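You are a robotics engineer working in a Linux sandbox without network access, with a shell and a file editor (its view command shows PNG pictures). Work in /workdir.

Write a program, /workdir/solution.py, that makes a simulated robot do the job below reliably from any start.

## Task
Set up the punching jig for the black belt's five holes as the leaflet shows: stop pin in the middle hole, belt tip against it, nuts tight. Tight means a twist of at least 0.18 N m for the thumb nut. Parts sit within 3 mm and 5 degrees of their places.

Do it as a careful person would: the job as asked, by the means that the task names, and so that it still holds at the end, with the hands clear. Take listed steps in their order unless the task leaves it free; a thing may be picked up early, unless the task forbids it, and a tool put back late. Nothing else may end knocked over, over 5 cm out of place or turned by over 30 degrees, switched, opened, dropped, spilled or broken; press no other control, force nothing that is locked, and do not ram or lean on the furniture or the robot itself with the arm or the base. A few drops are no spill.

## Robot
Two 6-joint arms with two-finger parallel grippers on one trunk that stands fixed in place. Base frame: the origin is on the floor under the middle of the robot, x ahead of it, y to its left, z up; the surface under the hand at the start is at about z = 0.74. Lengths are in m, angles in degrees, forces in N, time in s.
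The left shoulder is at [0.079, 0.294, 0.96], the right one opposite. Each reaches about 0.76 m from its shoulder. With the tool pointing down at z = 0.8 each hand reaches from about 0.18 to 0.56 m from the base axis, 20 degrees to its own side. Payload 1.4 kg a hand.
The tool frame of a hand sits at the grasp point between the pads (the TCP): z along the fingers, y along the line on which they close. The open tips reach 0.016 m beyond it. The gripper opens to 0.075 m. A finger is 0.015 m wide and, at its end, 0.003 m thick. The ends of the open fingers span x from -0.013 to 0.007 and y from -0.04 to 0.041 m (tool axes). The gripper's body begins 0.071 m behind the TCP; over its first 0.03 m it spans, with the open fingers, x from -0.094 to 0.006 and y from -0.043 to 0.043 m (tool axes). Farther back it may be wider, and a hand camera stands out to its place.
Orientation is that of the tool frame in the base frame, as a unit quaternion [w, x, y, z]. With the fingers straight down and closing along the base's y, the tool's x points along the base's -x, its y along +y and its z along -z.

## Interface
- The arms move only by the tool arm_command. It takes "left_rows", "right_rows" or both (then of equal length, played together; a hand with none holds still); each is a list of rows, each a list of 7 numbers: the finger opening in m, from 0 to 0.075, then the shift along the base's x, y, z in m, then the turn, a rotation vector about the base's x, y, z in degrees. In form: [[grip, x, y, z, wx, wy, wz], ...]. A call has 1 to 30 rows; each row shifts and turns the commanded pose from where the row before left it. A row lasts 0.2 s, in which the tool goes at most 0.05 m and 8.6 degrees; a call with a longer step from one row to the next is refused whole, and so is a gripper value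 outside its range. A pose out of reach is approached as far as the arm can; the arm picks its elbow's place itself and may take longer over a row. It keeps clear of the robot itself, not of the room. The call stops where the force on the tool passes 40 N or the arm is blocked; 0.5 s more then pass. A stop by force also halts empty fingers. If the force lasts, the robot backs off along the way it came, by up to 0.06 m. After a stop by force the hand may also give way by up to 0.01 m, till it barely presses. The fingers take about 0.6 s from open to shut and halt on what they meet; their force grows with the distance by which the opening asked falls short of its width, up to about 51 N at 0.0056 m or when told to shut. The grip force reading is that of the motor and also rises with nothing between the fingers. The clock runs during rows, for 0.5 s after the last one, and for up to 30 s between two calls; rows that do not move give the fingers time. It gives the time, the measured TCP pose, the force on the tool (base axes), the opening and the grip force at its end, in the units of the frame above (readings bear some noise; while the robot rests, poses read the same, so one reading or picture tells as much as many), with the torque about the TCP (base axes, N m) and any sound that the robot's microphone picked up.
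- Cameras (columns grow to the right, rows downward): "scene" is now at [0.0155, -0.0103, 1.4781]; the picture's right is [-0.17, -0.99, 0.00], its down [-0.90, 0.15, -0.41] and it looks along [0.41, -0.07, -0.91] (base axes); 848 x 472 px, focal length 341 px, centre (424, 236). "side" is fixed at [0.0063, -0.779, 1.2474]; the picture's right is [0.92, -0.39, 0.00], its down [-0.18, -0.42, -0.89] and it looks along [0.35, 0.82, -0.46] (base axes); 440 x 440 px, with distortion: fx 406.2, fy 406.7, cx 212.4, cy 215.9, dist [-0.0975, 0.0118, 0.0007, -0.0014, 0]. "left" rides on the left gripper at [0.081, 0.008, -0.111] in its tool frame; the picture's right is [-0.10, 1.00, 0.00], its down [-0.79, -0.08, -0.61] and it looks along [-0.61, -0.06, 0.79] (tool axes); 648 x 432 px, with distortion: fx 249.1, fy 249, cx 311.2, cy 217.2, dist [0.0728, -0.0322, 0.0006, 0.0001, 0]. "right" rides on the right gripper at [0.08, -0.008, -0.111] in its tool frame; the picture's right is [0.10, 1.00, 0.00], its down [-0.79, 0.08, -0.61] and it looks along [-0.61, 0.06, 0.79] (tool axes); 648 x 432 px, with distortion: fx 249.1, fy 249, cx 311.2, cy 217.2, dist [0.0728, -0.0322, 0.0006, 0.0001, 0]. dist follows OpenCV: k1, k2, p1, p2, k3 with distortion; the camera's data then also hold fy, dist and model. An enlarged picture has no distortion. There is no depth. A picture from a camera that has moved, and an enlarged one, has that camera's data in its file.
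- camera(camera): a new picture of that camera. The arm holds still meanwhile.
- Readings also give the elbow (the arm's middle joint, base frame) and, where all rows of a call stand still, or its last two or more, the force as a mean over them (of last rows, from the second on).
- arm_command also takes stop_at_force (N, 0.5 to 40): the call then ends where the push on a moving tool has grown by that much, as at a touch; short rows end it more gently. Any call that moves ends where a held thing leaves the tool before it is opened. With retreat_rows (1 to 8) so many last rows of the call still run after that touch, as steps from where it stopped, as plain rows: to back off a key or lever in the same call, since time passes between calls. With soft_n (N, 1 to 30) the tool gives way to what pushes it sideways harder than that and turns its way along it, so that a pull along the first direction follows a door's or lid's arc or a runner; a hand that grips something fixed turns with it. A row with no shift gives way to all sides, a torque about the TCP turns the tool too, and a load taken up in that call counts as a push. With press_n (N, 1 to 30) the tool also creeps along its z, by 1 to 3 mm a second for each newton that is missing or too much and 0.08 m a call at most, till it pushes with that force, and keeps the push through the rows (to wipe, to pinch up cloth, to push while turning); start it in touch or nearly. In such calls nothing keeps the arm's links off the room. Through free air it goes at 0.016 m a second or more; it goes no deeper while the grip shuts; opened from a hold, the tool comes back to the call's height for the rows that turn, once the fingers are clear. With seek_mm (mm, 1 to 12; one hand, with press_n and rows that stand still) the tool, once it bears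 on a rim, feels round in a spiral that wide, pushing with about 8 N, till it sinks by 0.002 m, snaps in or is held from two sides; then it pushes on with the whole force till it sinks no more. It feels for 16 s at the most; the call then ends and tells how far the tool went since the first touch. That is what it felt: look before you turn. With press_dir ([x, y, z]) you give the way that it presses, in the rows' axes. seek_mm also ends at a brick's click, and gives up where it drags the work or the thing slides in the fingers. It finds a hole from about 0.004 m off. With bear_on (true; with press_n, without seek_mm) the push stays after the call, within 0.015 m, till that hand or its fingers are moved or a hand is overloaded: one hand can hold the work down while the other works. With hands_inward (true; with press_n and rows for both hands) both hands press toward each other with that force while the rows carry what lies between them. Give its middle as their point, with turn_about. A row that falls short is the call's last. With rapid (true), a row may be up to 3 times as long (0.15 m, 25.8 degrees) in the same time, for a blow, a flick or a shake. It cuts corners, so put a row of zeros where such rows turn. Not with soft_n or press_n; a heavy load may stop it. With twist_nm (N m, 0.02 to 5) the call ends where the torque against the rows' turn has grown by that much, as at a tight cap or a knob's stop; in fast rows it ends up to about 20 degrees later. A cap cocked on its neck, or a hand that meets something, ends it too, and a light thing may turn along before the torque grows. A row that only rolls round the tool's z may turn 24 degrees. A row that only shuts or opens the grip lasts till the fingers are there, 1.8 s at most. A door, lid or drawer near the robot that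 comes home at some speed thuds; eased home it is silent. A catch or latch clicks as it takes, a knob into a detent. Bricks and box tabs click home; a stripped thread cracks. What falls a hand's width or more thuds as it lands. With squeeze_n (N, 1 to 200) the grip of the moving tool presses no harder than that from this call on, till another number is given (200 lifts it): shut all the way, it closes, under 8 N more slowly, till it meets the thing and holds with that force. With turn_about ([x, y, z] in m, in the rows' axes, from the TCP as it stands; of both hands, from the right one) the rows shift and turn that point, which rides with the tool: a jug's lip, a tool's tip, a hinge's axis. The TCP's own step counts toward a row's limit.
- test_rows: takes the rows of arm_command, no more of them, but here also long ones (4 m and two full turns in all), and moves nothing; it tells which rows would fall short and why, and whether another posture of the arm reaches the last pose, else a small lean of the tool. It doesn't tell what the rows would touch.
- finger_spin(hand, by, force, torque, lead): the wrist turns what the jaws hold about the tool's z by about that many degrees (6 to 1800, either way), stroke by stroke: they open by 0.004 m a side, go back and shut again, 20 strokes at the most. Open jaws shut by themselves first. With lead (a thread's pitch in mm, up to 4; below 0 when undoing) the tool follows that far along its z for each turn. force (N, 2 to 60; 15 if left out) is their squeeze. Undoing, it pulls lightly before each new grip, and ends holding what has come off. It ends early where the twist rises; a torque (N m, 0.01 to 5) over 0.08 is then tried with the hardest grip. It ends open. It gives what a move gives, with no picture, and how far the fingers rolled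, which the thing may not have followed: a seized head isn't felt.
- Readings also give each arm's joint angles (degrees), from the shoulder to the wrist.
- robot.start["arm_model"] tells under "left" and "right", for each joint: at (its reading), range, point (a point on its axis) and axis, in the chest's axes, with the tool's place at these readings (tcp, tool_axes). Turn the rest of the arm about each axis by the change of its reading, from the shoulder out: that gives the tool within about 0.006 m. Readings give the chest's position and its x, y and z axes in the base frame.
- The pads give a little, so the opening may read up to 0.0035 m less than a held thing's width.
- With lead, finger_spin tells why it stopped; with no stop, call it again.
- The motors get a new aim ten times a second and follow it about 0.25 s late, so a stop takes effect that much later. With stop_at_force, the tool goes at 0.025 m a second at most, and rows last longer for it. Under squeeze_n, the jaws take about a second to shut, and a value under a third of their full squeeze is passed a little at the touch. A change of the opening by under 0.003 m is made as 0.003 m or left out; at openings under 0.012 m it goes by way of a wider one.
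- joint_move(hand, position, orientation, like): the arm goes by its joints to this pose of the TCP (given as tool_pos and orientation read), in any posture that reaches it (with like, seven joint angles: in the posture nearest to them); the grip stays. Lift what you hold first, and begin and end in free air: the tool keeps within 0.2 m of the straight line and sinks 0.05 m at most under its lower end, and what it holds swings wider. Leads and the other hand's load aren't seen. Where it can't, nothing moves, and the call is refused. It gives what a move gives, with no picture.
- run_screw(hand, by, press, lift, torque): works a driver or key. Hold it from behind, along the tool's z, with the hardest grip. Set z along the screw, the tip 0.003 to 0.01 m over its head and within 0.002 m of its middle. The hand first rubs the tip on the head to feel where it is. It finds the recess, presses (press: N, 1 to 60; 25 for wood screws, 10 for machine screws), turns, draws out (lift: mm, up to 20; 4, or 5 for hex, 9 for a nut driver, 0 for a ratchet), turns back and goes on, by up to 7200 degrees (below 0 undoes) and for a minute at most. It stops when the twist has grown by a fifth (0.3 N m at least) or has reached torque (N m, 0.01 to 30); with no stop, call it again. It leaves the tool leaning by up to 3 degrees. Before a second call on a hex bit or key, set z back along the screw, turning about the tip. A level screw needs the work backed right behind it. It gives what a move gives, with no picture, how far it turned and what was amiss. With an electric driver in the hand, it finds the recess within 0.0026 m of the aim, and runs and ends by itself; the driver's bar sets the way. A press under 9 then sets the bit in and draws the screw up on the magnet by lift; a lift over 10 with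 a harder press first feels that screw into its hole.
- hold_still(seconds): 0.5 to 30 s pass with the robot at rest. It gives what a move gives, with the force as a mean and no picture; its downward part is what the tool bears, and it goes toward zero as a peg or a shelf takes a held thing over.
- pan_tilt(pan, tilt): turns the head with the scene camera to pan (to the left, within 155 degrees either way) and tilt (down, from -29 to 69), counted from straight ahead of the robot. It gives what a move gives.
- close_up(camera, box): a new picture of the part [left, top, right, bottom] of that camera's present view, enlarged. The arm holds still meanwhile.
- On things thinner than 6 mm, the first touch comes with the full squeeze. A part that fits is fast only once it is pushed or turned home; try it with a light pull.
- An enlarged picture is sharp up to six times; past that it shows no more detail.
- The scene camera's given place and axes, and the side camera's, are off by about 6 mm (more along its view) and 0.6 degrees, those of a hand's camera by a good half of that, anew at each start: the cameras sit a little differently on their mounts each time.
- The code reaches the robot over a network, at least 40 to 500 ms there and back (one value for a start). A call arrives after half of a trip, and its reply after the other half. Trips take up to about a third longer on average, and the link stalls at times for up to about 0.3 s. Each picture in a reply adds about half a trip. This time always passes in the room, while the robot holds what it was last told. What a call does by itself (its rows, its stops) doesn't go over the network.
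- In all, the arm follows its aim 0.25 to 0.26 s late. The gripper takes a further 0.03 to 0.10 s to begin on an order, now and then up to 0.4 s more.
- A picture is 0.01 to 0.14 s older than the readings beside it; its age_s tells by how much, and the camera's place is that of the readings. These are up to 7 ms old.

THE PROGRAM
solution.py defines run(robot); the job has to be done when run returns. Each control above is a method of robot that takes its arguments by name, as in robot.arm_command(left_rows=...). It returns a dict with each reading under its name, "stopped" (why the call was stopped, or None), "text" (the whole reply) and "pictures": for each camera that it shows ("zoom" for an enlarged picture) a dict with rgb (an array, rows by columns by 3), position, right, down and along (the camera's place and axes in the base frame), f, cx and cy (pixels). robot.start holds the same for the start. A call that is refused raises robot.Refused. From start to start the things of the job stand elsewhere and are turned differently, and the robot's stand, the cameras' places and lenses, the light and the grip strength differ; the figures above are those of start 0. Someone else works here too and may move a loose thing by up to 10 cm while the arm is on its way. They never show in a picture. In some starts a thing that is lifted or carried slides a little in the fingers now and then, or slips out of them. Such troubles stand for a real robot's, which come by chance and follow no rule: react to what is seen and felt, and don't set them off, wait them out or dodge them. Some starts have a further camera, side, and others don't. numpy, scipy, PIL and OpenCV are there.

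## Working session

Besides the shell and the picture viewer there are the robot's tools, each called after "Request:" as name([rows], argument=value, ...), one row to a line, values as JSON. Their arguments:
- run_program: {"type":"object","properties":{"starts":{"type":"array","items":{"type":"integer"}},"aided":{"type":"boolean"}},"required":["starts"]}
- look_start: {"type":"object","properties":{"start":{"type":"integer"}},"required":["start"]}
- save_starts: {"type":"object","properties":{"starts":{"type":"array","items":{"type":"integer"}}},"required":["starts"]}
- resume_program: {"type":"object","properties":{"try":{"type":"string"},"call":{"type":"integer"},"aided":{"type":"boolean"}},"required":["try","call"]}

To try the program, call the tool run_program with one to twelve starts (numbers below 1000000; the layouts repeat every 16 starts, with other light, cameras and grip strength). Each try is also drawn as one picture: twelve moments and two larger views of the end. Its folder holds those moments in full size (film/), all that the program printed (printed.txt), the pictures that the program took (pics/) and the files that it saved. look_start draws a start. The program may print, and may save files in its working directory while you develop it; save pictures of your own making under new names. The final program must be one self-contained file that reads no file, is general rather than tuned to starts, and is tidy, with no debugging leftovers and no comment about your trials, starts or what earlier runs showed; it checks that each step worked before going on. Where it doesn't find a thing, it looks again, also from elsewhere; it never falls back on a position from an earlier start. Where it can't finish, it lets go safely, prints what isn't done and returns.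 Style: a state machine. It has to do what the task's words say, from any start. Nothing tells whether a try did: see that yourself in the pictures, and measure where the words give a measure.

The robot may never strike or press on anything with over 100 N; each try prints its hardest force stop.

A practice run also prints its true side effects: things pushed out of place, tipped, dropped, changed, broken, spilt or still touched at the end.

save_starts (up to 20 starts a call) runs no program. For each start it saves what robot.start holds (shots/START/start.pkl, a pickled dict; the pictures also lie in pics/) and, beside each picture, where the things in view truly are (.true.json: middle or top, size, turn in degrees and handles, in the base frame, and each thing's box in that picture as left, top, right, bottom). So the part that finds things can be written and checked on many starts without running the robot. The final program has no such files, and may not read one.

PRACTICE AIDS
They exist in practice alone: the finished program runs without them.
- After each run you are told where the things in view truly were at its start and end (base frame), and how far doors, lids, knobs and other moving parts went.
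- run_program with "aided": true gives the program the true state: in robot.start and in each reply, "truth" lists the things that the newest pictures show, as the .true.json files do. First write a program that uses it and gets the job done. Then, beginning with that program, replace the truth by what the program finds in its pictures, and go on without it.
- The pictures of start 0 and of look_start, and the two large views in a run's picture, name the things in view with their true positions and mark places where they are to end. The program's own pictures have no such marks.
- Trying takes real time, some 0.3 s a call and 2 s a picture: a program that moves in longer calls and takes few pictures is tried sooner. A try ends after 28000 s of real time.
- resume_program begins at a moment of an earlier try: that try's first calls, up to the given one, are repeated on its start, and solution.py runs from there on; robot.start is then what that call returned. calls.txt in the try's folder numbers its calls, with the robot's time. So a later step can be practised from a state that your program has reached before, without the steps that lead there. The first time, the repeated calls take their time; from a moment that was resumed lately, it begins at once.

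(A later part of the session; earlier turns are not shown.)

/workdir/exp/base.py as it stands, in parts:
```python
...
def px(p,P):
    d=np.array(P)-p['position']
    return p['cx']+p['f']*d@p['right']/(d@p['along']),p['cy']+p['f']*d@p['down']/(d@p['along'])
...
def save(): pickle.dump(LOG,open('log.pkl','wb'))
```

```bash
mkdir -p /workdir/src; cd /workdir/src; cat > a_geom.py <<'E'
import itertools
from collections import namedtuple

import cv2
import numpy as np
from scipy.spatial import ConvexHull
from scipy.spatial.transform import Rotation

MM = 0.001
DEG = np.pi / 180
TABLE = 0.74
UP = np.array([0.0, 0.0, 1.0])

norm = np.linalg.norm
inv = np.linalg.inv


# ---------------------------------------------------------------- poses

def pose(p=(0, 0, 0), rot=None):
    T = np.eye(4)
    T[:3, 3] = p
    if rot is not None:
        T[:3, :3] = rot
    return T


def shift(x=0.0, y=0.0, z=0.0):
    return pose((x, y, z))


def rotation(vector):
    return cv2.Rodrigues(np.asarray(vector, float))[0]


def rotation_vector(rot):
    return Rotation.from_matrix(rot).as_rotvec()


def turn(axis, degrees):
    return pose(rot=rotation(np.eye(3)["xyz".index(axis)] * degrees * DEG))


def nudge(step):
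    """The pose of a small step given as (shift, rotation vector)."""
    return pose(step[:3], rotation(step[3:]))


def step_of(T):
    return np.r_[T[:3, 3], rotation_vector(T[:3, :3])]


def carry_step(T):
    """The matrix that takes a step in the frame T to the frame in which T is given."""
    A = np.zeros((6, 6))
    A[:3, :3] = A[3:, 3:] = T[:3, :3]
    A[:3, 3:] = np.cross(T[:3, 3], T[:3, :3], axisb=0, axisc=0)
    return A


def apply(T, points):
    return np.asarray(points) @ T[:3, :3].T + T[:3, 3]


def unit(v):
    return v / np.maximum(norm(v, axis=-1, keepdims=True), 1e-12)


def heading(T):
    return np.arctan2(T[1, 0], T[0, 0]) / DEG


def gap(A, B):
    """Distance in m and angle in degrees between two poses."""
    return norm(A[:3, 3] - B[:3, 3]), norm(rotation_vector(A[:3, :3].T @ B[:3, :3])) / DEG


def blend(A, B, share):
    rot = rotation(share * rotation_vector(B[:3, :3] @ A[:3, :3].T)) @ A[:3, :3]
    return pose(A[:3, 3] + share * (B[:3, 3] - A[:3, 3]), rot)


def frame_along(z, p=(0, 0, 0)):
    """The frame at p whose z is the given direction, turned no more than that needs."""
    z = unit(np.asarray(z, float))
    axis = np.cross(UP, z)
    axis = unit(axis) if norm(axis) > 1e-9 else np.array([1.0, 0, 0])
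    return pose(p, rotation(axis * np.arccos(np.clip(z[2], -1, 1))))


def spread(mm, degrees):
    """A pose covariance from its standard deviations."""
    return np.diag(np.r_[np.ones(3) * mm * MM, np.ones(3) * degrees * DEG] ** 2)


# ---------------------------------------------------------------- shapes (sizes in mm)

class Solid:
    """A convex piece of one material, with the straight edges that a camera may see."""

    def __init__(self, corners, material, lines=()):
        self.corners = np.asarray(corners, float) * MM
        self.material = material
        self.lines = [(np.array(a) * MM, np.array(b) * MM) for a, b in lines]
        planes = ConvexHull(self.corners).equations
        self.planes = planes[np.unique(planes.round(6) + 0.0, axis=0, return_index=True)[1]]
        self.middle = (self.corners.min(0) + self.corners.max(0)) / 2
        self.radius = norm(self.corners - self.middle, axis=1).max()

    def edges(self, eye, spacing):
        """Points along the edges, and the edges' directions there."""
        return sample_lines(self.lines, spacing)


class Round(Solid):
    """A cylinder or cone frustum round the z of the frame `at`; `flat` makes it a mere mark."""

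    def __init__(self, x, y, z0, z1, d0, d1, material, at=np.eye(4), flat=False):
        self.at = at @ shift(x * MM, y * MM)
        self.rims = [(z0 * MM, d0 * MM / 2), (z1 * MM, d1 * MM / 2)]
        self.flat = flat
        corners = np.vstack([self.rim(z, r, 16)[0] for z, r in self.rims])
        super().__init__(corners / MM, material)

    def rim(self, z, r, count):
        a = np.arange(count) * 2 * np.pi / count
        points = np.c_[r * np.cos(a), r * np.sin(a), np.full(count, z)]
        return apply(self.at, points), np.c_[-np.sin(a), np.cos(a), 0 * a] @ self.at[:3, :3].T

    def edges(self, eye, spacing):
        rims = self.rims[1:] if self.flat else self.rims
        found = [self.rim(z, r, max(10, int(2 * np.pi * r / spacing))) for z, r in rims]
        (z0, r0), (z1, r1) = self.rims
        e = apply(inv(self.at), eye)
        reach = (r0 + (r1 - r0) * (e[2] - z0) / (z1 - z0)) / max(np.hypot(e[0], e[1]), 1e-9)
        if not self.flat and abs(reach) < 1:
            angles = np.arctan2(e[1], e[0]) + np.arccos(reach) * np.array([-1, 1])
            found.append(sample_lines(
                [apply(self.at, [[r * np.cos(a), r * np.sin(a), z] for z, r in self.rims]) for a in angles], spacing))
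        return np.vstack([f[0] for f in found]), np.vstack([f[1] for f in found])


def sample_lines(lines, spacing):
    points, directions = [np.zeros((0, 3))], [np.zeros((0, 3))]
    for a, b in lines:
        count = int(norm(b - a) / spacing)
        points.append(a + (b - a) * ((np.arange(count) + 0.5) / max(count, 1))[:, None])
        directions.append(np.tile(unit(b - a), (count, 1)))
    return np.vstack(points), np.vstack(directions)


def prism(outline, z0, z1, material):
    low, high = ([(x, y, z) for x, y in outline] for z in (z0, z1))
    lines = [(ring[i - 1], ring[i]) for ring in (low, high) for i in range(len(ring))] + list(zip(low, high))
    return Solid(low + high, material, lines)


def box(x0, x1, y0, y1, z0, z1, material):
    return prism([(x0, y0), (x1, y0), (x1, y1), (x0, y1)], z0, z1, material)


def mark(x, y, z, diameter, material, at=np.eye(4)):
    """A round spot on a face, such as a hole's mouth."""
    return Round(x, y, z - 0.1, z + 0.05, diameter, diameter, material, at, flat=True)


def lathe(x, y, profile, material, at=np.eye(4)):
    """A turned piece from its (height, diameter) profile."""
    return [Round(x, y, z0, z1, d0, d1, material, at)
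            for (z0, d0), (z1, d1) in zip(profile, profile[1:]) if z1 > z0]


def cast(eye, rays, bodies):
    """Distance, material and normal of what each ray meets first; the table lies behind all."""
    depth = np.where(rays[:, 2] < -1e-6, (TABLE - 0.03 - eye[2]) / np.minimum(rays[:, 2], -1e-6), 9.0)
    depth = np.maximum(depth, 0.5)
    material = np.full(len(rays), "wood", object)
    normal = np.tile(UP, (len(rays), 1))
    for solids, T in bodies:
        origin, local = apply(inv(T), eye), rays @ T[:3, :3]
        for solid in solids:
            to = solid.middle - origin
            near = np.flatnonzero((local @ to) ** 2 > to @ to - solid.radius ** 2)
            if not len(near):
                continue
            slope = local[near] @ solid.planes[:, :3].T
            slope[np.abs(slope) < 1e-9] = 1e-9
            t = -(solid.planes[:, :3] @ origin + solid.planes[:, 3]) / slope
            entries = np.where(slope < 0, t, -np.inf)
            entry = entries.max(1)
            hit = (entry < np.where(slope > 0, t, np.inf).min(1)) & (entry > 0) & (entry < depth[near])
            index = near[hit]
            depth[index], material[index] = entry[hit], solid.material
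            normal[index] = solid.planes[entries[hit].argmax(1), :3] @ T[:3, :3].T
    return depth, material, normal
E
cat > c_vision.py <<'E'


# ---------------------------------------------------------------- seeing

# Colours are compared as logarithms (brightness, red-green, yellow-blue), so that the step across
# an edge doesn't depend on the exposure or the colour cast.
TO_TONE = np.array([[1 / 3, 1 / 3, 1 / 3], [1, -1, 0], [0.5, 0.5, -1]], np.float32)

# material: its tone against the table's, and how much its brightness varies with the light
TONES = {
    "wood": (0.0, 0.0, 0.0, 0.15),
    "green": (-0.65, -0.50, -0.50, 0.25),
    "steel": (0.0, -0.10, -0.33, 0.45),
    "hole": (-1.3, -0.15, -0.35, 0.5),
    "blue": (-0.2, -0.70, -0.95, 0.25),
    "red": (-0.65, 1.05, 0.30, 0.3),
    "brass": (-0.35, 0.15, 0.75, 0.3),
    "black": (-1.0, -0.12, -0.42, 0.4),
    "walnut": (-0.7, 0.30, 0.10, 0.3),
    "hand": (-1.2, -0.10, -0.35, 0.4),
}
SHADE = 0.35

Fit = namedtuple("Fit", "pose cov quality count")
Edges = namedtuple("Edges", "view points directions step slack typed")


class View:
    """A picture and its camera, whose pose may be given in place of the one that came with it."""

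    def __init__(self, picture, camera=None):
        self.rgb = np.asarray(picture["rgb"])
        self.size = np.array(self.rgb.shape[1::-1])
        self.f = np.array([picture["f"], picture.get("fy", picture["f"])], float)
        self.centre = np.array([picture["cx"], picture["cy"]], float) - 0.5
        self.dist = np.asarray(picture.get("dist", np.zeros(5)), float)
        self.camera = camera_pose(picture) if camera is None else camera
        self.tone = np.log(self.rgb.astype(np.float32) + 10) @ TO_TONE.T

    @property
    def eye(self):
        return self.camera[:3, 3]

    def project(self, points):
        local = (np.asarray(points) - self.eye) @ self.camera[:3, :3]
        xy = np.clip(local[..., :2] / np.maximum(local[..., 2:], 1e-3), -1.6, 1.6)
        k1, k2, p1, p2, _ = self.dist
        x, y, r2 = xy[..., 0], xy[..., 1], np.minimum((xy ** 2).sum(-1), 2.6)
        gain = 1 + k1 * r2 + k2 * r2 ** 2
        bent = np.stack([x * gain + 2 * p1 * x * y + p2 * (r2 + 2 * x * x),
                         y * gain + 2 * p2 * x * y + p1 * (r2 + 2 * y * y)], -1)
        return bent * self.f + self.centre

    def inside(self, uv, margin=0):
        return np.all((uv >= margin) & (uv <= self.size - 1 - margin), axis=-1)

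    def pixel(self, point):
        """The size in m of one pixel at that point."""
        return max((point - self.eye) @ self.camera[:3, 2], 0.03) / self.f[0]


def camera_pose(picture):
    axes = np.column_stack([picture["right"], picture["down"], picture["along"]])
    return pose(picture["position"], Rotation.from_matrix(axes).as_matrix())


def lookup(image, uv):
    flat = uv.reshape(-1, uv.shape[-2], 2).astype(np.float32)
    return cv2.remap(image, flat, None, cv2.INTER_LINEAR, borderMode=cv2.BORDER_REPLICATE).reshape(*uv.shape[:-1], -1)


def visible_edges(view, solids, T, others, most=900):
    """Edge points of a body that the view should show, each with the change of tone across it."""
    eye = apply(inv(T), view.eye)
    found = []
    for solid in solids:
        middle = apply(T, solid.middle)
        pixel = view.pixel(middle)
        if view.inside(view.project(middle), -1.5 * solid.radius / pixel):
            found.append(solid.edges(eye, max(3 * pixel, min(8 * pixel, solid.radius / 8))))
    points, directions = (np.vstack([np.zeros((0, 3))] + [f[k] for f in found]) for k in (0, 1))
    keep = np.flatnonzero(view.inside(view.project(apply(T, points)), 6))
    keep = keep[np.linspace(0, len(keep) - 1, min(len(keep), 3 * most)).astype(int)]
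    points, directions = points[keep], directions[keep]

    rays = apply(T, points) - view.eye
    distance, rays = norm(rays, axis=1), unit(rays)
    across = np.cross(rays, directions @ T[:3, :3].T)
    side = unit(across) * 2.0 / view.f[0]
    bodies = [(solids, T)] + list(others)
    depth = cast(view.eye, rays, bodies)[0]
    keep = np.flatnonzero((depth > distance - 0.4 * MM) & (norm(across, axis=1) > 0.3))
    (d0, m0, n0), (d1, m1, n1) = (cast(view.eye, unit(rays[keep] + s * side[keep]), bodies) for s in (-1, 1))
    typed = m0 != m1
    real = (typed | ((n0 * n1).sum(1) < 0.8)) & (m0 != "hand") & (m1 != "hand")
    real &= np.minimum(d0, d1) > distance[keep] - 3 * MM - 8 * distance[keep] / view.f[0]
    t0, t1 = (np.array([TONES[name] for name in m]).reshape(-1, 4) for m in (m0, m1))
    step = t1[:, :3] - t0[:, :3]
    step[:, 0] += SHADE * (n1[:, 2] - n0[:, 2])
    slack = np.hypot(t0[:, 3], t1[:, 3])
    return Edges(view, points[keep][real], directions[keep][real], step[real], slack[real], typed[real])


def edge_normals(edges, T):
    """Where the edge points fall in the picture, and the unit normals of the edges there."""
    world = apply(T, edges.points)
    uv = edges.view.project(world)
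    along = unit(edges.view.project(world + 0.1 * MM * edges.directions @ T[:3, :3].T) - uv)
    return uv, np.c_[-along[:, 1], along[:, 0]]


def edge_match(edges, step):
    """0 to 1: how well measured steps of tone (edge, trial, 3) agree with the expected ones."""
    expected = edges.step[:, None, :]
    colour = norm(edges.step[:, 1:], axis=1)[:, None]
    off = step - 0.8 * expected
    misfit = (off[..., 0] / (edges.slack[:, None] + 0.3 * np.abs(expected[..., 0]))) ** 2
    misfit += (off[..., 1:] ** 2).sum(-1) / (0.12 + 0.35 * colour) ** 2
    strength = (step ** 2).sum(-1)
    return strength / (strength + 0.12 ** 2) * np.exp(-0.5 * misfit)


def best_shift(edges, T, reach):
    """The shift in the picture, up to reach pixels, under which the edges match best, and that match."""
    pick = np.linspace(0, len(edges.points) - 1, min(len(edges.points), 250)).astype(int)
    edges = Edges(edges.view, *(a[pick] for a in edges[1:]))
    uv, normal = edge_normals(edges, T)
    stride = max(1.5, reach / 14)
    tone = cv2.GaussianBlur(edges.view.tone, (0, 0), 0.5 * stride)
    ticks = np.arange(-reach, reach + 1e-6, stride)
    shifts = np.array([s for s in itertools.product(ticks, ticks) if norm(s) <= reach])
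    at, half = uv[:, None] + shifts, max(2.0, 1.1 * stride) * normal[:, None]
    match = edge_match(edges, lookup(tone, at + half) - lookup(tone, at - half)) * edges.view.inside(at)
    score = np.average(match, axis=0, weights=0.3 + edges.typed) * (1 - 0.1 * (norm(shifts, axis=1) / reach) ** 2)
    return shifts[score.argmax()], score.max(), stride


def edge_offsets(edges, T, reach):
    """For each edge point: how far along its normal the matching edge lies, and how well it matches."""
    uv, normal = edge_normals(edges, T)
    ticks = np.arange(-int(reach) - 4, int(reach) + 5)
    line = uv[:, None] + ticks[:, None] * normal[:, None]
    along = np.c_[normal[:, 1], -normal[:, 0]][:, None]
    profile = sum(lookup(edges.view.tone, line + k * along) for k in (-1.5, 0, 1.5)) / 3
    slope = norm(profile[:, 4:-2] - profile[:, 2:-4], axis=-1)
    before, here, after = slope[:, :-2], slope[:, 1:-1], slope[:, 2:]
    match = edge_match(edges, (profile[:, 7:-1] + profile[:, 6:-2] - profile[:, 2:-6] - profile[:, 1:-7]) / 2)
    match = match * ((here >= before) & (here > after) & edges.view.inside(line[:, 4:-4], 2))
    ticks = ticks[4:-4]
    rank = match * np.sqrt(here / (here.max(1, keepdims=True) + 1e-6)) * np.exp(-0.5 * (ticks / (0.8 * reach)) ** 2)
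    row, best = np.arange(len(uv)), rank.argmax(1)
    a, b, c = before[row, best], here[row, best], after[row, best]
    fraction = np.clip(0.5 * (a - c) / np.minimum(a - 2 * b + c, -1e-6), -0.5, 0.5)
    return ticks[best] + fraction, match[row, best]


def edge_jacobian(edges, T):
    """Pixels that each edge point moves along its normal for a step of the body."""
    uv, normal = edge_normals(edges, T)
    moved = [edges.view.project(apply(T @ nudge(1e-5 * e), edges.points)) for e in np.eye(6)]
    return np.stack([((m - uv) * normal).sum(1) for m in moved], 1) / 1e-5


def fit(views, solids, T0, cov, others=()):
    """Fit a body's edges to the views, from the pose T0 with that covariance (in the body's frame)."""
    def gather(T):
        found = (visible_edges(view, solids, T, others) for view in views)
        return [edges for edges in found if len(edges.points) > 8]

    T, sets = T0, gather(T0)
    if not sets:
        return Fit(T0, cov, 0.0, 0)
    main = max(sets, key=lambda edges: len(edges.points))
    middle = main.points.mean(0)
    J = np.stack([main.view.project(apply(T0 @ nudge(1e-5 * e), middle)) - main.view.project(apply(T0, middle))
                  for e in np.eye(6)], 1) / 1e-5
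    reach = 2.5 * np.sqrt(np.linalg.eigvalsh(J @ cov @ J.T).max())
    remaining = cov
    if reach > 6:
        offset, _, stride = best_shift(main, T0, min(reach, 120))
        gain = cov @ J.T @ inv(J @ cov @ J.T + np.eye(2) * stride ** 2 / 4)
        T, remaining = T0 @ nudge(gain @ offset), cov - gain @ J @ cov
        sets = gather(T)
    doubt = max([np.sqrt(np.einsum("ij,jk,ik->i", j, remaining, j)).mean()
                 for j in (edge_jacobian(edges, T) for edges in sets)], default=0)
    reaches = [r for r in (20, 14, 10, 7, 5) if r < 4 * doubt + 4] + [4, 3, 3]
    prior = inv(cov + 1e-12 * np.eye(6))
    information = prior
    for k, reach in enumerate(reaches):
        if k in (2, len(reaches) - 2):
            sets = gather(T)
        if not sets:
            return Fit(T0, cov, 0.0, 0)
        offset, match = np.hstack([edge_offsets(edges, T, reach) for edges in sets])
        J = np.vstack([edge_jacobian(edges, T) for edges in sets])
        typed = np.hstack([edges.typed for edges in sets])
        strength = match * (0.4 + 0.6 * typed) * min(1, 12 / np.sqrt(len(J)))
        drift, step = step_of(inv(T0) @ T), np.zeros(6)
        for scale in (0.6 * reach, 0.4 * reach, 0.3 * reach, 0.25 * reach):
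            weight = strength / (1 + ((offset - J @ step) / scale) ** 2) ** 2 / max(1, reach / 4) ** 2
            information = prior + J.T @ (J * weight[:, None])
            step = np.linalg.solve(information, J.T @ (weight * offset) - prior @ drift)
        T = T @ nudge(step)
    agrees = np.minimum(match / 0.35, 1) * np.exp(-0.5 * ((offset - J @ step) / 1.5) ** 2)
    return Fit(T, inv(information), np.average(agrees, weights=0.2 + typed), len(J))
E
cat > ../tools/dev.py <<'E'
import sys,json,glob,pickle,os
from PIL import Image
def load_src(*names):
    g={}
    for f in sorted(glob.glob('/workdir/src/*.py')):
        if not names or os.path.basename(f)[0] in names: exec(compile(open(f).read(),f,'exec'),g)
    return g
import numpy as np, cv2
def pic(f):
    f=f if f.endswith('.png') else glob.glob(f+'*.png')[0]
    p=json.load(open(f[:-4]+'.json')); p['rgb']=np.array(Image.open(f).convert('RGB')); return p
def overlay(g,view,items,others=(),sc=1,text=''):
    im=cv2.resize(view.rgb,None,fx=sc,fy=sc,interpolation=cv2.INTER_CUBIC)
    for solids,T in items:
        e=g['visible_edges'](view,solids,T,others)
        if len(e.points)==0: continue
        uv,n=g['edge_normals'](e,T); off,m=g['edge_offsets'](e,T,3)
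        for p,o,k in zip(uv,off,m):
            c=(0,255,0) if k>0.2 and abs(o)<1.5 else (255,255,0) if k>0.2 else (255,0,0)
            q=((p+0.5)*sc).astype(int); im[max(q[1]-1,0):q[1]+1,max(q[0]-1,0):q[0]+1]=c
    cv2.putText(im,text,(4,14),0,0.45,(255,0,255),1)
    return im
def sheet(ims,out,cols=3,sc=1):
    ims=[cv2.resize(i,None,fx=sc,fy=sc,interpolation=cv2.INTER_AREA) for i in ims]
    w=max(i.shape[1] for i in ims);h=max(i.shape[0] for i in ims);rows=(len(ims)+cols-1)//cols
    M=np.zeros((rows*h,cols*w,3),np.uint8)
    for k,i in enumerate(ims): M[k//cols*h:k//cols*h+i.shape[0],k%cols*w:k%cols*w+i.shape[1]]=i
    Image.fromarray(M).save(out)
E
cat > /tmp/models.py <<'E'
def jig(d):
    s=[box(d['px0'],d['px1'],-d['py'],d['py'],0,d['pz'],'green')]
    for sx in (-1,1):
        for sy in (-1,1):
            s.append(box(sx*d['bx0'],sx*d['bx1'],sy*d['by0'],sy*d['by1'],d['pz'],d['bz'],'green'))
            s.append(mark(d['sx0'] if sx<0 else d['sx1'],sy*d['sy'],d['pz']+d['sh'],d['sd'],'steel'))
        s+=lathe(sx*d['ux'],-sx*d['uy'],[(d['bz'],d['ud']),(d['uz']-d['uc'],d['ud']),(d['uz'],d['ud1'])],'steel')
    s.append(box(d['ax0'],-d['seat'],-d['ay'],d['ay'],d['pz'],d['az'],'steel'))
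    s.append(box(d['seat'],d['bx1'],-d['ny'],d['ny'],d['pz'],d['az'],'steel'))
    s.append(box(d['bx1'],d['rx1'],-d['ry'],d['ry'],d['pz'],d['az'],'steel'))
    for k in (-1,0,1): s.append(mark(d['hx']+k*d['hp'],0,d['az'],d['hd'],'hole'))
    return s
JD=dict(px0=-144,px1=160,py=50,pz=10,bx0=30,bx1=85,by0=13.5,by1=46,bz=24,sx0=-132,sx1=146,sy=37,sh=0.3,sd=7.5,ux=60,uy=31,ud=8,uz=62,uc=1.5,ud1=5.5,ax0=-144,seat=66,ay=13.2,ny=13,az=20,rx1=155,ry=22,hx=-113,hp=16,hd=9)
E
cat > /tmp/t.py <<'E'
import sys,time; sys.path.insert(0,'/workdir/tools')
from dev import *
g=load_src(); globals().update(g); exec(open('/tmp/models.py').read())
J=jig(JD); T0=shift(0.44,-0.021,TABLE)@turn('z',-90)
ims=[]
for f in ['003_start1/pics/008']+['005_start1/pics/%03d'%k for k in (4,21,24,70,73)]:
    v=View(pic('/workdir/runs/'+f)); t=time.time()
    c=carry_step(inv(T0)@v.camera@shift(0,0,0.13))
    r=fit([v],J,T0,c@spread(8,3 if v.eye[2]<1.2 else 0.6)@c.T)
    print(f,time.time()-t,r.quality,r.count,(step_of(inv(T0)@r.pose)/np.r_[[MM]*3,[DEG]*3]).round(1))
    ims.append(overlay(g,v,[(J,r.pose)],text=f))
sheet(ims,'/tmp/m.png',2,0.9)
E
python3 /tmp/t.py
```

```text
003_start1/pics/008 0.3299133777618408 0.7406951604597716 971 [-5.9  0.8 -1.1 -0.8  0.1  0.8]
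005_start1/pics/004 0.4292137622833252 0.7851926735366304 877 [-5.2  0.8 -1.6 -0.5  0.   0.7]
005_start1/pics/021 0.37252354621887207 0.8426960538309861 494 [ 7.6  4.5 -1.3 -0.7 -1.6 -0.2]
005_start1/pics/024 0.325000524520874 0.9098577702931313 371 [10.   3.8 -2.2 -0.6 -1.8 -0.5]
005_start1/pics/070 0.36068010330200195 0.8161733869782481 466 [-4.9  6.1  2.8 -1.6  1.2  1.9]
005_start1/pics/073 0.34527134895324707 0.8712645764329082 406 [-7.9 -0.6  0.1 -1.1  1.1  2.1]
```

View /tmp/m.png

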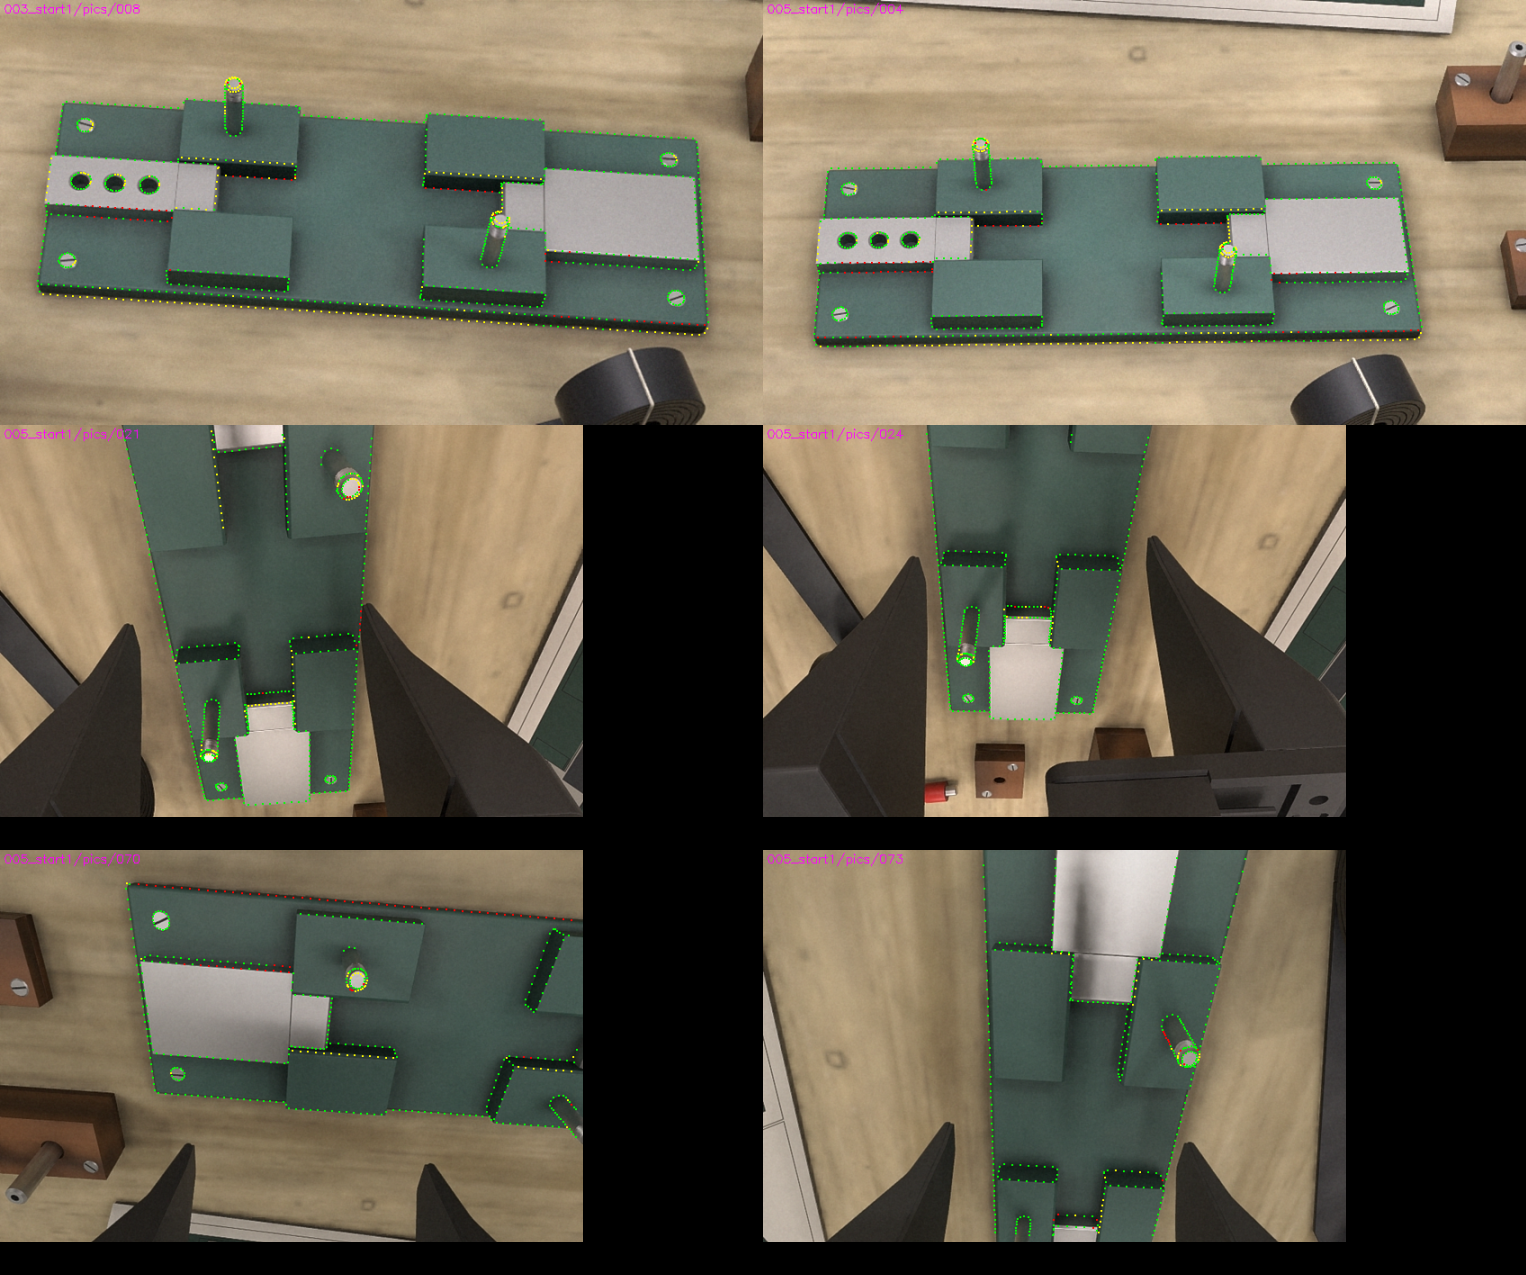

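```bash
cd /workdir; cat > /tmp/t.py <<'E'
import sys,time; sys.path.insert(0,'/workdir/tools')
from dev import *
g=load_src(); globals().update(g)
np.set_printoptions(precision=4,suppress=True,linewidth=150)
def chain(m,q):
    T=np.eye(4); out=[]
    for j in (0,1,3,4,5,6):
        p=np.array(m['point'][j]);a=unit(np.array(m['axis'][j])); out.append((apply(T,p),T[:3,:3]@a))
        R=rotation(a*(q[j]-m['at'][j])*DEG); T=T@pose(p-R@p,R)
    return out,T@pose(m['tcp'],np.array(m['tool_axes']).T)
for s in (0,1,5):
  d=pickle.load(open(f'shots/{s}/start.pkl','rb'))
  for h in ('left','right'):
    o,T=chain(d['arm_model'][h],[0,0,0,90,90,90,0])
    if s<2: print(s,h,'\n',np.array([np.r_[a,b] for a,b in o]),'\n',T[:3])
L=pickle.load(open('runs/005_start1/log.pkl','rb'))
d=pickle.load(open(f'shots/1/start.pkl','rb'))
for l in L[::7]:
  for h in ('left',):
    o=l['state']; _,T=chain(d['arm_model'][h],o[h+'_joint angles']); q=o[h+'_orientation']
    M=pose(o[h+'_tool_pos'],Rotation.from_quat([*q[1:],q[0]]).as_matrix())
    print((step_of(inv(pose(o['chest position'])@T)@M)/np.r_[[MM]*3,[DEG]*3]).round(2))
for s in range(16):
  d=pickle.load(open(f'shots/{s}/start.pkl','rb'))
  for h in ('left',):
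    q=d[h+'_orientation']; M=pose(d[h+'_tool_pos'],Rotation.from_quat([*q[1:],q[0]]).as_matrix()); p=d['pictures'][h]
    print((step_of(inv(M)@camera_pose(p))/np.r_[[MM]*3,[DEG]*3]).round(2),p['f'],p['cx'],p['cy'],p['dist'][:2], d['pictures']['scene'].get('dist'))
E
python3 /tmp/t.py
```

```text
0 left 
 [[ 0.06    0.3    -0.0409  0.      0.     -1.    ]
 [ 0.08    0.2999  0.      0.0001  1.      0.    ]
 [ 0.08    0.3     0.264   0.0001  1.      0.    ]
 [ 0.325   0.2999  0.3239  0.0001  1.      0.    ]
 [ 0.3646  0.3     0.25    1.     -0.0001 -0.0001]
 [ 0.325   0.3     0.2146  0.      0.      1.    ]] 
 [[-1.      0.     -0.      0.2811]
 [ 0.      1.     -0.      0.3   ]
 [ 0.      0.     -1.      0.0837]]
0 right 
 [[ 0.06   -0.3    -0.0409  0.      0.      1.    ]
 [ 0.08   -0.3     0.     -0.      1.      0.    ]
 [ 0.08   -0.3     0.264  -0.      1.      0.    ]
 [ 0.325  -0.3     0.324  -0.      1.      0.    ]
 [ 0.3645 -0.3     0.2499 -1.     -0.      0.0002]
 [ 0.325  -0.3     0.2147 -0.0002 -0.     -1.    ]] 
 [[-1.      0.     -0.0002  0.2809]
 [ 0.      1.     -0.     -0.3001]
 [ 0.0002 -0.     -1.      0.0837]]
1 left 
 [[ 0.06    0.3    -0.0409  0.      0.     -1.    ]
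 [ 0.08    0.3     0.      0.0001  1.      0.    ]
 [ 0.08    0.3     0.264   0.0001  1.     -0.    ]
 [ 0.325   0.3     0.324   0.0001  1.     -0.    ]
 [ 0.3645  0.3     0.25    1.     -0.0001  0.    ]
 [ 0.325   0.2999  0.2147  0.      0.      1.    ]] 
 [[-1.      0.0001 -0.      0.281 ]
 [ 0.0001  1.     -0.      0.2999]
 [-0.0001 -0.     -1.      0.0837]]
1 right 
 [[ 0.06   -0.3    -0.0409  0.      0.      1.    ]
 [ 0.08   -0.3     0.      0.0001  1.      0.    ]
 [ 0.0799 -0.3     0.264   0.0001  1.     -0.    ]
 [ 0.3249 -0.3     0.324   0.0001  1.     -0.    ]
 [ 0.3645 -0.3001  0.25   -1.      0.0001 -0.0002]
 [ 0.325  -0.3     0.2147  0.0002 -0.     -1.    ]] 
 [[-1.      0.0001  0.0002  0.281 ]
 [ 0.      1.     -0.     -0.3   ]
 [-0.0002 -0.     -1.      0.0837]]
[-0.25  0.18 -0.12 -0.15 -0.05  0.09]
[-0.05 -0.02  0.21 -0.04  0.    0.09]
[-0.06  0.14 -0.04 -0.04 -0.   -0.03]
[ 0.36 -0.44  0.17  0.04  0.15 -0.01]
[ 0.1   0.22  0.05 -0.08  0.04  0.04]
[ 0.23  0.12  0.4  -0.08  0.09 -0.  ]
[ 0.17  0.28 -0.07 -0.03 -0.04 -0.07]
[-0.19  0.33  0.08 -0.04 -0.09 -0.03]
[ 0.36  0.06 -0.03  0.   -0.07 -0.04]
[-0.17 -0.08 -0.21  0.01  0.04  0.03]
[-0.21 -0.43  0.22  0.11  0.05 -0.01]
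[-0.21 -0.43  0.22  0.11  0.05 -0.01]
[  80.76    8.39 -110.91  -28.52  -31.51   91.67] 249.1 311.2 217.2 [ 0.0728 -0.0322] None
[  80.89    7.5  -110.79  -28.32  -31.34   91.81] 249.1 311.2 217.2 [ 0.0728 -0.0322] None
[  80.27    8.28 -110.38  -28.34  -31.31   91.65] 249.1 311.2 217.2 [ 0.0728 -0.0322] None
[  80.67    7.54 -110.32  -28.5   -31.36   91.77] 249.1 311.2 217.2 [ 0.0728 -0.0322] None
[  80.26    8.34 -110.57  -28.49  -31.33   91.65] 249.1 311.2 217.2 [ 0.0728 -0.0322] None
[  79.72    7.88 -110.67  -28.48  -31.53   91.8 ] 249.1 311.2 217.2 [ 0.0728 -0.0322] None
[  80.6     8.38 -110.61  -28.48  -31.28   91.76] 249.1 311.2 217.2 [ 0.0728 -0.0322] None
[  80.74    7.82 -110.45  -28.44  -31.34   91.82] 249.1 311.2 217.2 [ 0.0728 -0.0322] None
[  81.14    7.52 -110.45  -28.51  -31.34   91.82] 249.1 311.2 217.2 [ 0.0728 -0.0322] None
[  80.86    8.84 -110.39  -28.53  -31.32   91.56] 249.1 311.2 217.2 [ 0.0728 -0.0322] None
[  80.96    8.11 -110.29  -28.38  -31.41   91.7 ] 249.1 311.2 217.2 [ 0.0728 -0.0322] None
[  79.75    7.64 -110.78  -28.33  -31.38   91.82] 249.1 311.2 217.2 [ 0.0728 -0.0322] None
[  81.17    7.42 -110.15  -28.49  -31.39   91.76] 249.1 311.2 217.2 [ 0.0728 -0.0322] None
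[  80.04    8.42 -110.75  -28.62  -31.44   91.67] 249.1 311.2 217.2 [ 0.0728 -0.0322] None
[  79.93    7.92 -110.37  -28.4   -31.31   91.77] 249.1 311.2 217.2 [ 0.0728 -0.0322] None
[  80.97    7.97 -110.27  -28.51  -31.4    91.74] 249.1 311.2 217.2 [ 0.0728 -0.0322] None
```

```bash
cd /workdir/src; cat > d_kin.py <<'E'


# ---------------------------------------------------------------- the arms' geometry

SHOULDER_Z = 0.96
SHOULDER_OUT = 0.02
UPPER_ARM = 0.264
FOREARM = np.array([0.245, 0.0, 0.06])
WRIST_DROP = 0.074
WRIST_TO_TCP = np.array([-0.044, 0.0, -0.1663])
DOWN = np.diag([-1.0, 1.0, -1.0, 1.0])
# swing, shoulder, elbow, wrist pitch, wrist lean, roll
JOINT_LOW = np.array([-110.0, -40.0, 20.0, -86.0, -86.0, -117.0])
JOINT_HIGH = np.array([110.0, 116.0, 160.0, 87.0, 86.0, 117.0])
JOINT_AXES = (2, 1, 1, 1, 0, 2)


def arm_base(side):
    return np.array([0.06, 0.3 if side == "left" else -0.3, SHOULDER_Z])


def arm_frames(side, q):
    """The frame after each joint, and the tool's."""
    links = (arm_base(side), (SHOULDER_OUT, 0, 0), (0, 0, UPPER_ARM), FOREARM, (0, 0, -WRIST_DROP), (0, 0, 0))
    frames, T = [], np.eye(4)
    for link, axis, angle in zip(links, JOINT_AXES, q - np.array([0, 0, 90, 90, 0, 0])):
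        T = T @ pose(link, rotation(np.eye(3)[axis] * angle * DEG))
        frames.append(T)
    return frames + [T @ pose(WRIST_TO_TCP) @ DOWN]


def joints_for(side, T):
    """The joint angles for a tool pose; beyond reach, the elbow's angle lies under its range."""
    rot = T[:3, :3] @ DOWN[:3, :3]
    wrist = T[:3, 3] - rot @ WRIST_TO_TCP - arm_base(side)
    swing = np.arctan2(wrist[1], wrist[0])
    rot = rotation((0, 0, -swing)) @ rot
    pitch = np.arctan2(rot[0, 2], rot[2, 2])
    lean, roll = -np.arcsin(np.clip(rot[1, 2], -1, 1)), np.arctan2(rot[1, 0], rot[1, 1])
    out = np.hypot(wrist[0], wrist[1]) - SHOULDER_OUT + WRIST_DROP * np.sin(pitch)
    up = wrist[2] + WRIST_DROP * np.cos(pitch)
    fore = norm(FOREARM)
    cosine = (out ** 2 + up ** 2 - UPPER_ARM ** 2 - fore ** 2) / (2 * UPPER_ARM * fore)
    bend = np.arccos(np.clip(cosine, -1, 1))
    shoulder = np.arctan2(out, up) - np.arctan2(fore * np.sin(bend), UPPER_ARM + fore * np.cos(bend))
    elbow = bend + np.arctan2(FOREARM[2], FOREARM[0]) - 2 * max(cosine - 1, 0)
    return np.array([swing, shoulder, elbow, np.pi + pitch - shoulder - elbow, lean, roll]) / DEG


def joint_margin(side, T):
    """Degrees that the nearest joint keeps from the end of its range."""
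    q = joints_for(side, T)
    return min((q - JOINT_LOW).min(), (JOINT_HIGH - q).min())


def sweep(side, A, B, count):
    """Tool poses from A to B round the arm's base, with the wrist turning within its range."""
    def coordinates(T):
        q, p = joints_for(side, T), T[:3, 3] - arm_base(side)
        return np.array([np.arctan2(p[1], p[0]) / DEG, np.hypot(p[0], p[1]), T[2, 3],
                         q[0], q[1] + q[2] + q[3] - 180, q[4], q[5]])

    poses = []
    for bearing, out, z, swing, pitch, lean, roll in np.linspace(coordinates(A), coordinates(B), count + 1)[1:]:
        p = arm_base(side) + out * np.array([np.cos(bearing * DEG), np.sin(bearing * DEG), 0])
        poses.append(shift(p[0], p[1], z) @ turn("z", swing) @ turn("y", pitch) @ turn("x", lean)
                     @ turn("z", roll) @ DOWN)
    return poses
E
cd ..; cat > exp/base2.py <<'E'
import pickle
LOG=[]
class L:
    def __init__(s,r): s.r=r; s.start=r.start; s.Refused=r.Refused; s.last=r.start; s.n=0
    def __getattr__(s,n):
        f=getattr(s.r,n)
        def g(**k):
            o=f(**k); s.n+=1
            if 'left_tool_pos' in o: s.last=o
            LOG.append(dict(n=s.n,name=n,args=k,out=o,state={a:b for a,b in s.last.items() if a!='pictures'}))
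            return o
        return g
def read(o,h):
    q=o[h+'_orientation']; return pose(o[h+'_tool_pos'],Rotation.from_quat([*q[1:],q[0]]).as_matrix())
def down(p,yaw=0,pitch=0,roll=0): return pose(p)@turn('z',yaw)@DOWN@turn('y',pitch)@turn('x',roll)
class Hand:
    def __init__(s,r,h): s.r=r; s.h=h; s.cmd=read(r.start,h); s.g=r.start[h+'_grip_width']
    def now(s): return read(s.r.last,s.h)
    def go(s,T,g=None,v=0.03,w=7,still=1,line=False,**k):
        if g is not None: s.g=g
        if joint_margin(s.h,T)<0: print('UNREACHABLE',T[:3,3],joints_for(s.h,T)); return
        n=1
        while True:
            P=[s.cmd]+([blend(s.cmd,T,(i+1)/n) for i in range(n)] if line else sweep(s.h,s.cmd,T,n))
            G=np.array([gap(a,b) for a,b in zip(P,P[1:])])
            if G[:,0].max()<=v and G[:,1].max()<=w: break
            n+=1
        rows=[[s.g,*(b[:3,3]-a[:3,3]),*(rotation_vector(b[:3,:3]@a[:3,:3].T)/DEG)] for a,b in zip(P,P[1:])]+[[s.g,0,0,0,0,0,0]]*still
        rows=[[float(x) for x in r] for r in rows]
        while rows:
            o=s.r.arm_command(**{s.h+'_rows':rows[:30]},**k); rows=rows[30:]
            if o['stopped']: print('STOP',o['stopped']); s.cmd=read(o,s.h); return o
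        s.cmd=T.copy()
        if gap(s.cmd,s.now())[0]>0.006: print('OFF',gap(s.cmd,s.now()),o['text'][:200]); s.cmd=s.now()
        return o
def zoom(r,cam,v,P,k):
    u,vv=v.project(np.array(P)); W,H=v.size; w,h=W/k,H/k
    l=min(max(u-w/2,0),W-w);t=min(max(vv-h/2,0),H-h)
    return r.close_up(camera=cam,box=[int(l),int(t),int(l+w),int(t+h)])['pictures']['zoom']
def save():
    for l in LOG:
        for p in l['out'].get('pictures',{}).values(): p['rgb']=cv2.imencode('.png',p['rgb'])[1]
    pickle.dump(LOG,open('log.pkl','wb'))
E
cat > exp/cal.py <<'E'
import time
def run(robot):
    t0=time.time()
    r=L(robot); H={h:Hand(r,h) for h in('left','right')}
    park={'left':down([0.2,0.5,0.98],40),'right':down([0.2,-0.55,0.98],-40)}
    for h in H: H[h].go(park[h])
    r.pan_tilt(pan=0,tilt=57)
    v=View(r.camera(camera='scene')['pictures']['scene'])
    # jig from green blob
    t=v.tone-np.median(v.tone[200:300,300:550].reshape(-1,3),0)
    xs,ys=np.meshgrid(np.arange(0.3,0.62,0.002),np.arange(-0.35,0.2,0.002),indexing='ij')
    m=lookup(t,v.project(np.stack([xs,ys,0*xs+0.755],-1)))
    m=((m[...,1]<-0.3)&(m[...,2]>-0.75)).astype(np.float32)
    s=cv2.boxFilter(m,-1,(150,50)); i,j=np.unravel_index(s.argmax(),s.shape); c=np.array([xs[i,j],ys[i,j],0.75]); print('jig',c)
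    zoom(r,'scene',v,c,5.5)
    rng=np.random.default_rng(int(v.f[0]*10))
    for h in H:
        a=H[h]; v0=View(robot.start['pictures'][h]); M=inv(read(robot.start,h))@v0.camera
        for g in (0.075,0.04,0.01):
            a.go(a.cmd,g=g,still=4); v0.camera=a.now()@M
            zoom(r,h,v0,apply(a.now(),[0,0,0.0]),3)
        a.g=0.075; n=0
        while n<26:
            p=c+rng.uniform([-0.16,-0.2,0.085],[0.04,0.2,0.17])
            wide=rng.random()<0.4
            T=down(p,rng.uniform(-180,180),rng.uniform(-30,30)*wide,rng.uniform(-20,20)*wide)
            if joint_margin(h,T)<3: continue
            v0.camera=T@M; uv=v0.project(c)
            if not(130<uv[0]<520 and 90<uv[1]<230): continue
            if min(joint_margin(h,P) for P in sweep(h,a.cmd,T,12))<0: continue
            a.go(T); n+=1
            zoom(r,h,v0,c,1.6)
        a.go(park[h])
    save(); print(time.time()-t0)
E
cat src/*.py exp/base2.py exp/cal.py > solution.py; python3 - <<'E'
import sys; sys.path.insert(0,'/workdir/tools')
from dev import *
g=load_src(); globals().update(g); exec(open('exp/base2.py').read())
for s in (0,3):
  d=pickle.load(open(f'shots/{s}/start.pkl','rb'))
  for h in('left','right'):
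    T=read(d,h); q=joints_for(h,T); print(q.round(1),d[h+'_joint angles'],gap(T,arm_frames(h,q)[-1]))
print(joints_for('left',down([0.2,0.5,0.98],40)),joints_for('right',down([0.2,-0.55,0.98],-40)))
T=down([0.4,0.1,0.85],-50,20,10);print(gap(T,arm_frames('left',joints_for('left',T))[-1]),gap(T,sweep('left',down([0.2,0.5,0.98],40),T,3)[-1]))
E
```

```text
[-17.2  15.   87.5  77.5  -0.5  17. ] [17.3, 14.9, 0.0, 87.5, 77.5, 89.5, 17.0] (np.float64(1.1102230246251565e-16), np.float64(7.165221432031951e-15))
[ 43.1  16.   77.4  86.4  -0.1 -43. ] [43.1, 16.1, 0.0, 77.3, 86.5, 90.1, 43.0] (np.float64(6.938893903907228e-17), np.float64(1.3494088546318677e-14))
[-32.5  18.3  83.   78.5   0.1  32.4] [32.5, 18.4, 0.0, 83.0, 78.4, 90.2, 32.3] (np.float64(2.391654643720554e-16), np.float64(4.813359033058923e-15))
[-37.5   3.8 100.7  75.1  -0.5  37.4] [-37.5, 3.9, 0.0, 100.7, 75.1, 90.4, -37.4] (np.float64(7.850462293418876e-17), np.float64(1.490004544655541e-14))
[ 52.7315903    3.17854609 101.33045399  75.49099992  -0.
 -12.7315903 ] [-58.02730499  12.20615778  91.03940321  76.75443901  -0.
  18.02730499]
(np.float64(6.938893903907228e-17), np.float64(2.3496871150013405e-14)) (np.float64(0.0), np.float64(3.169164453062508e-14))
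```

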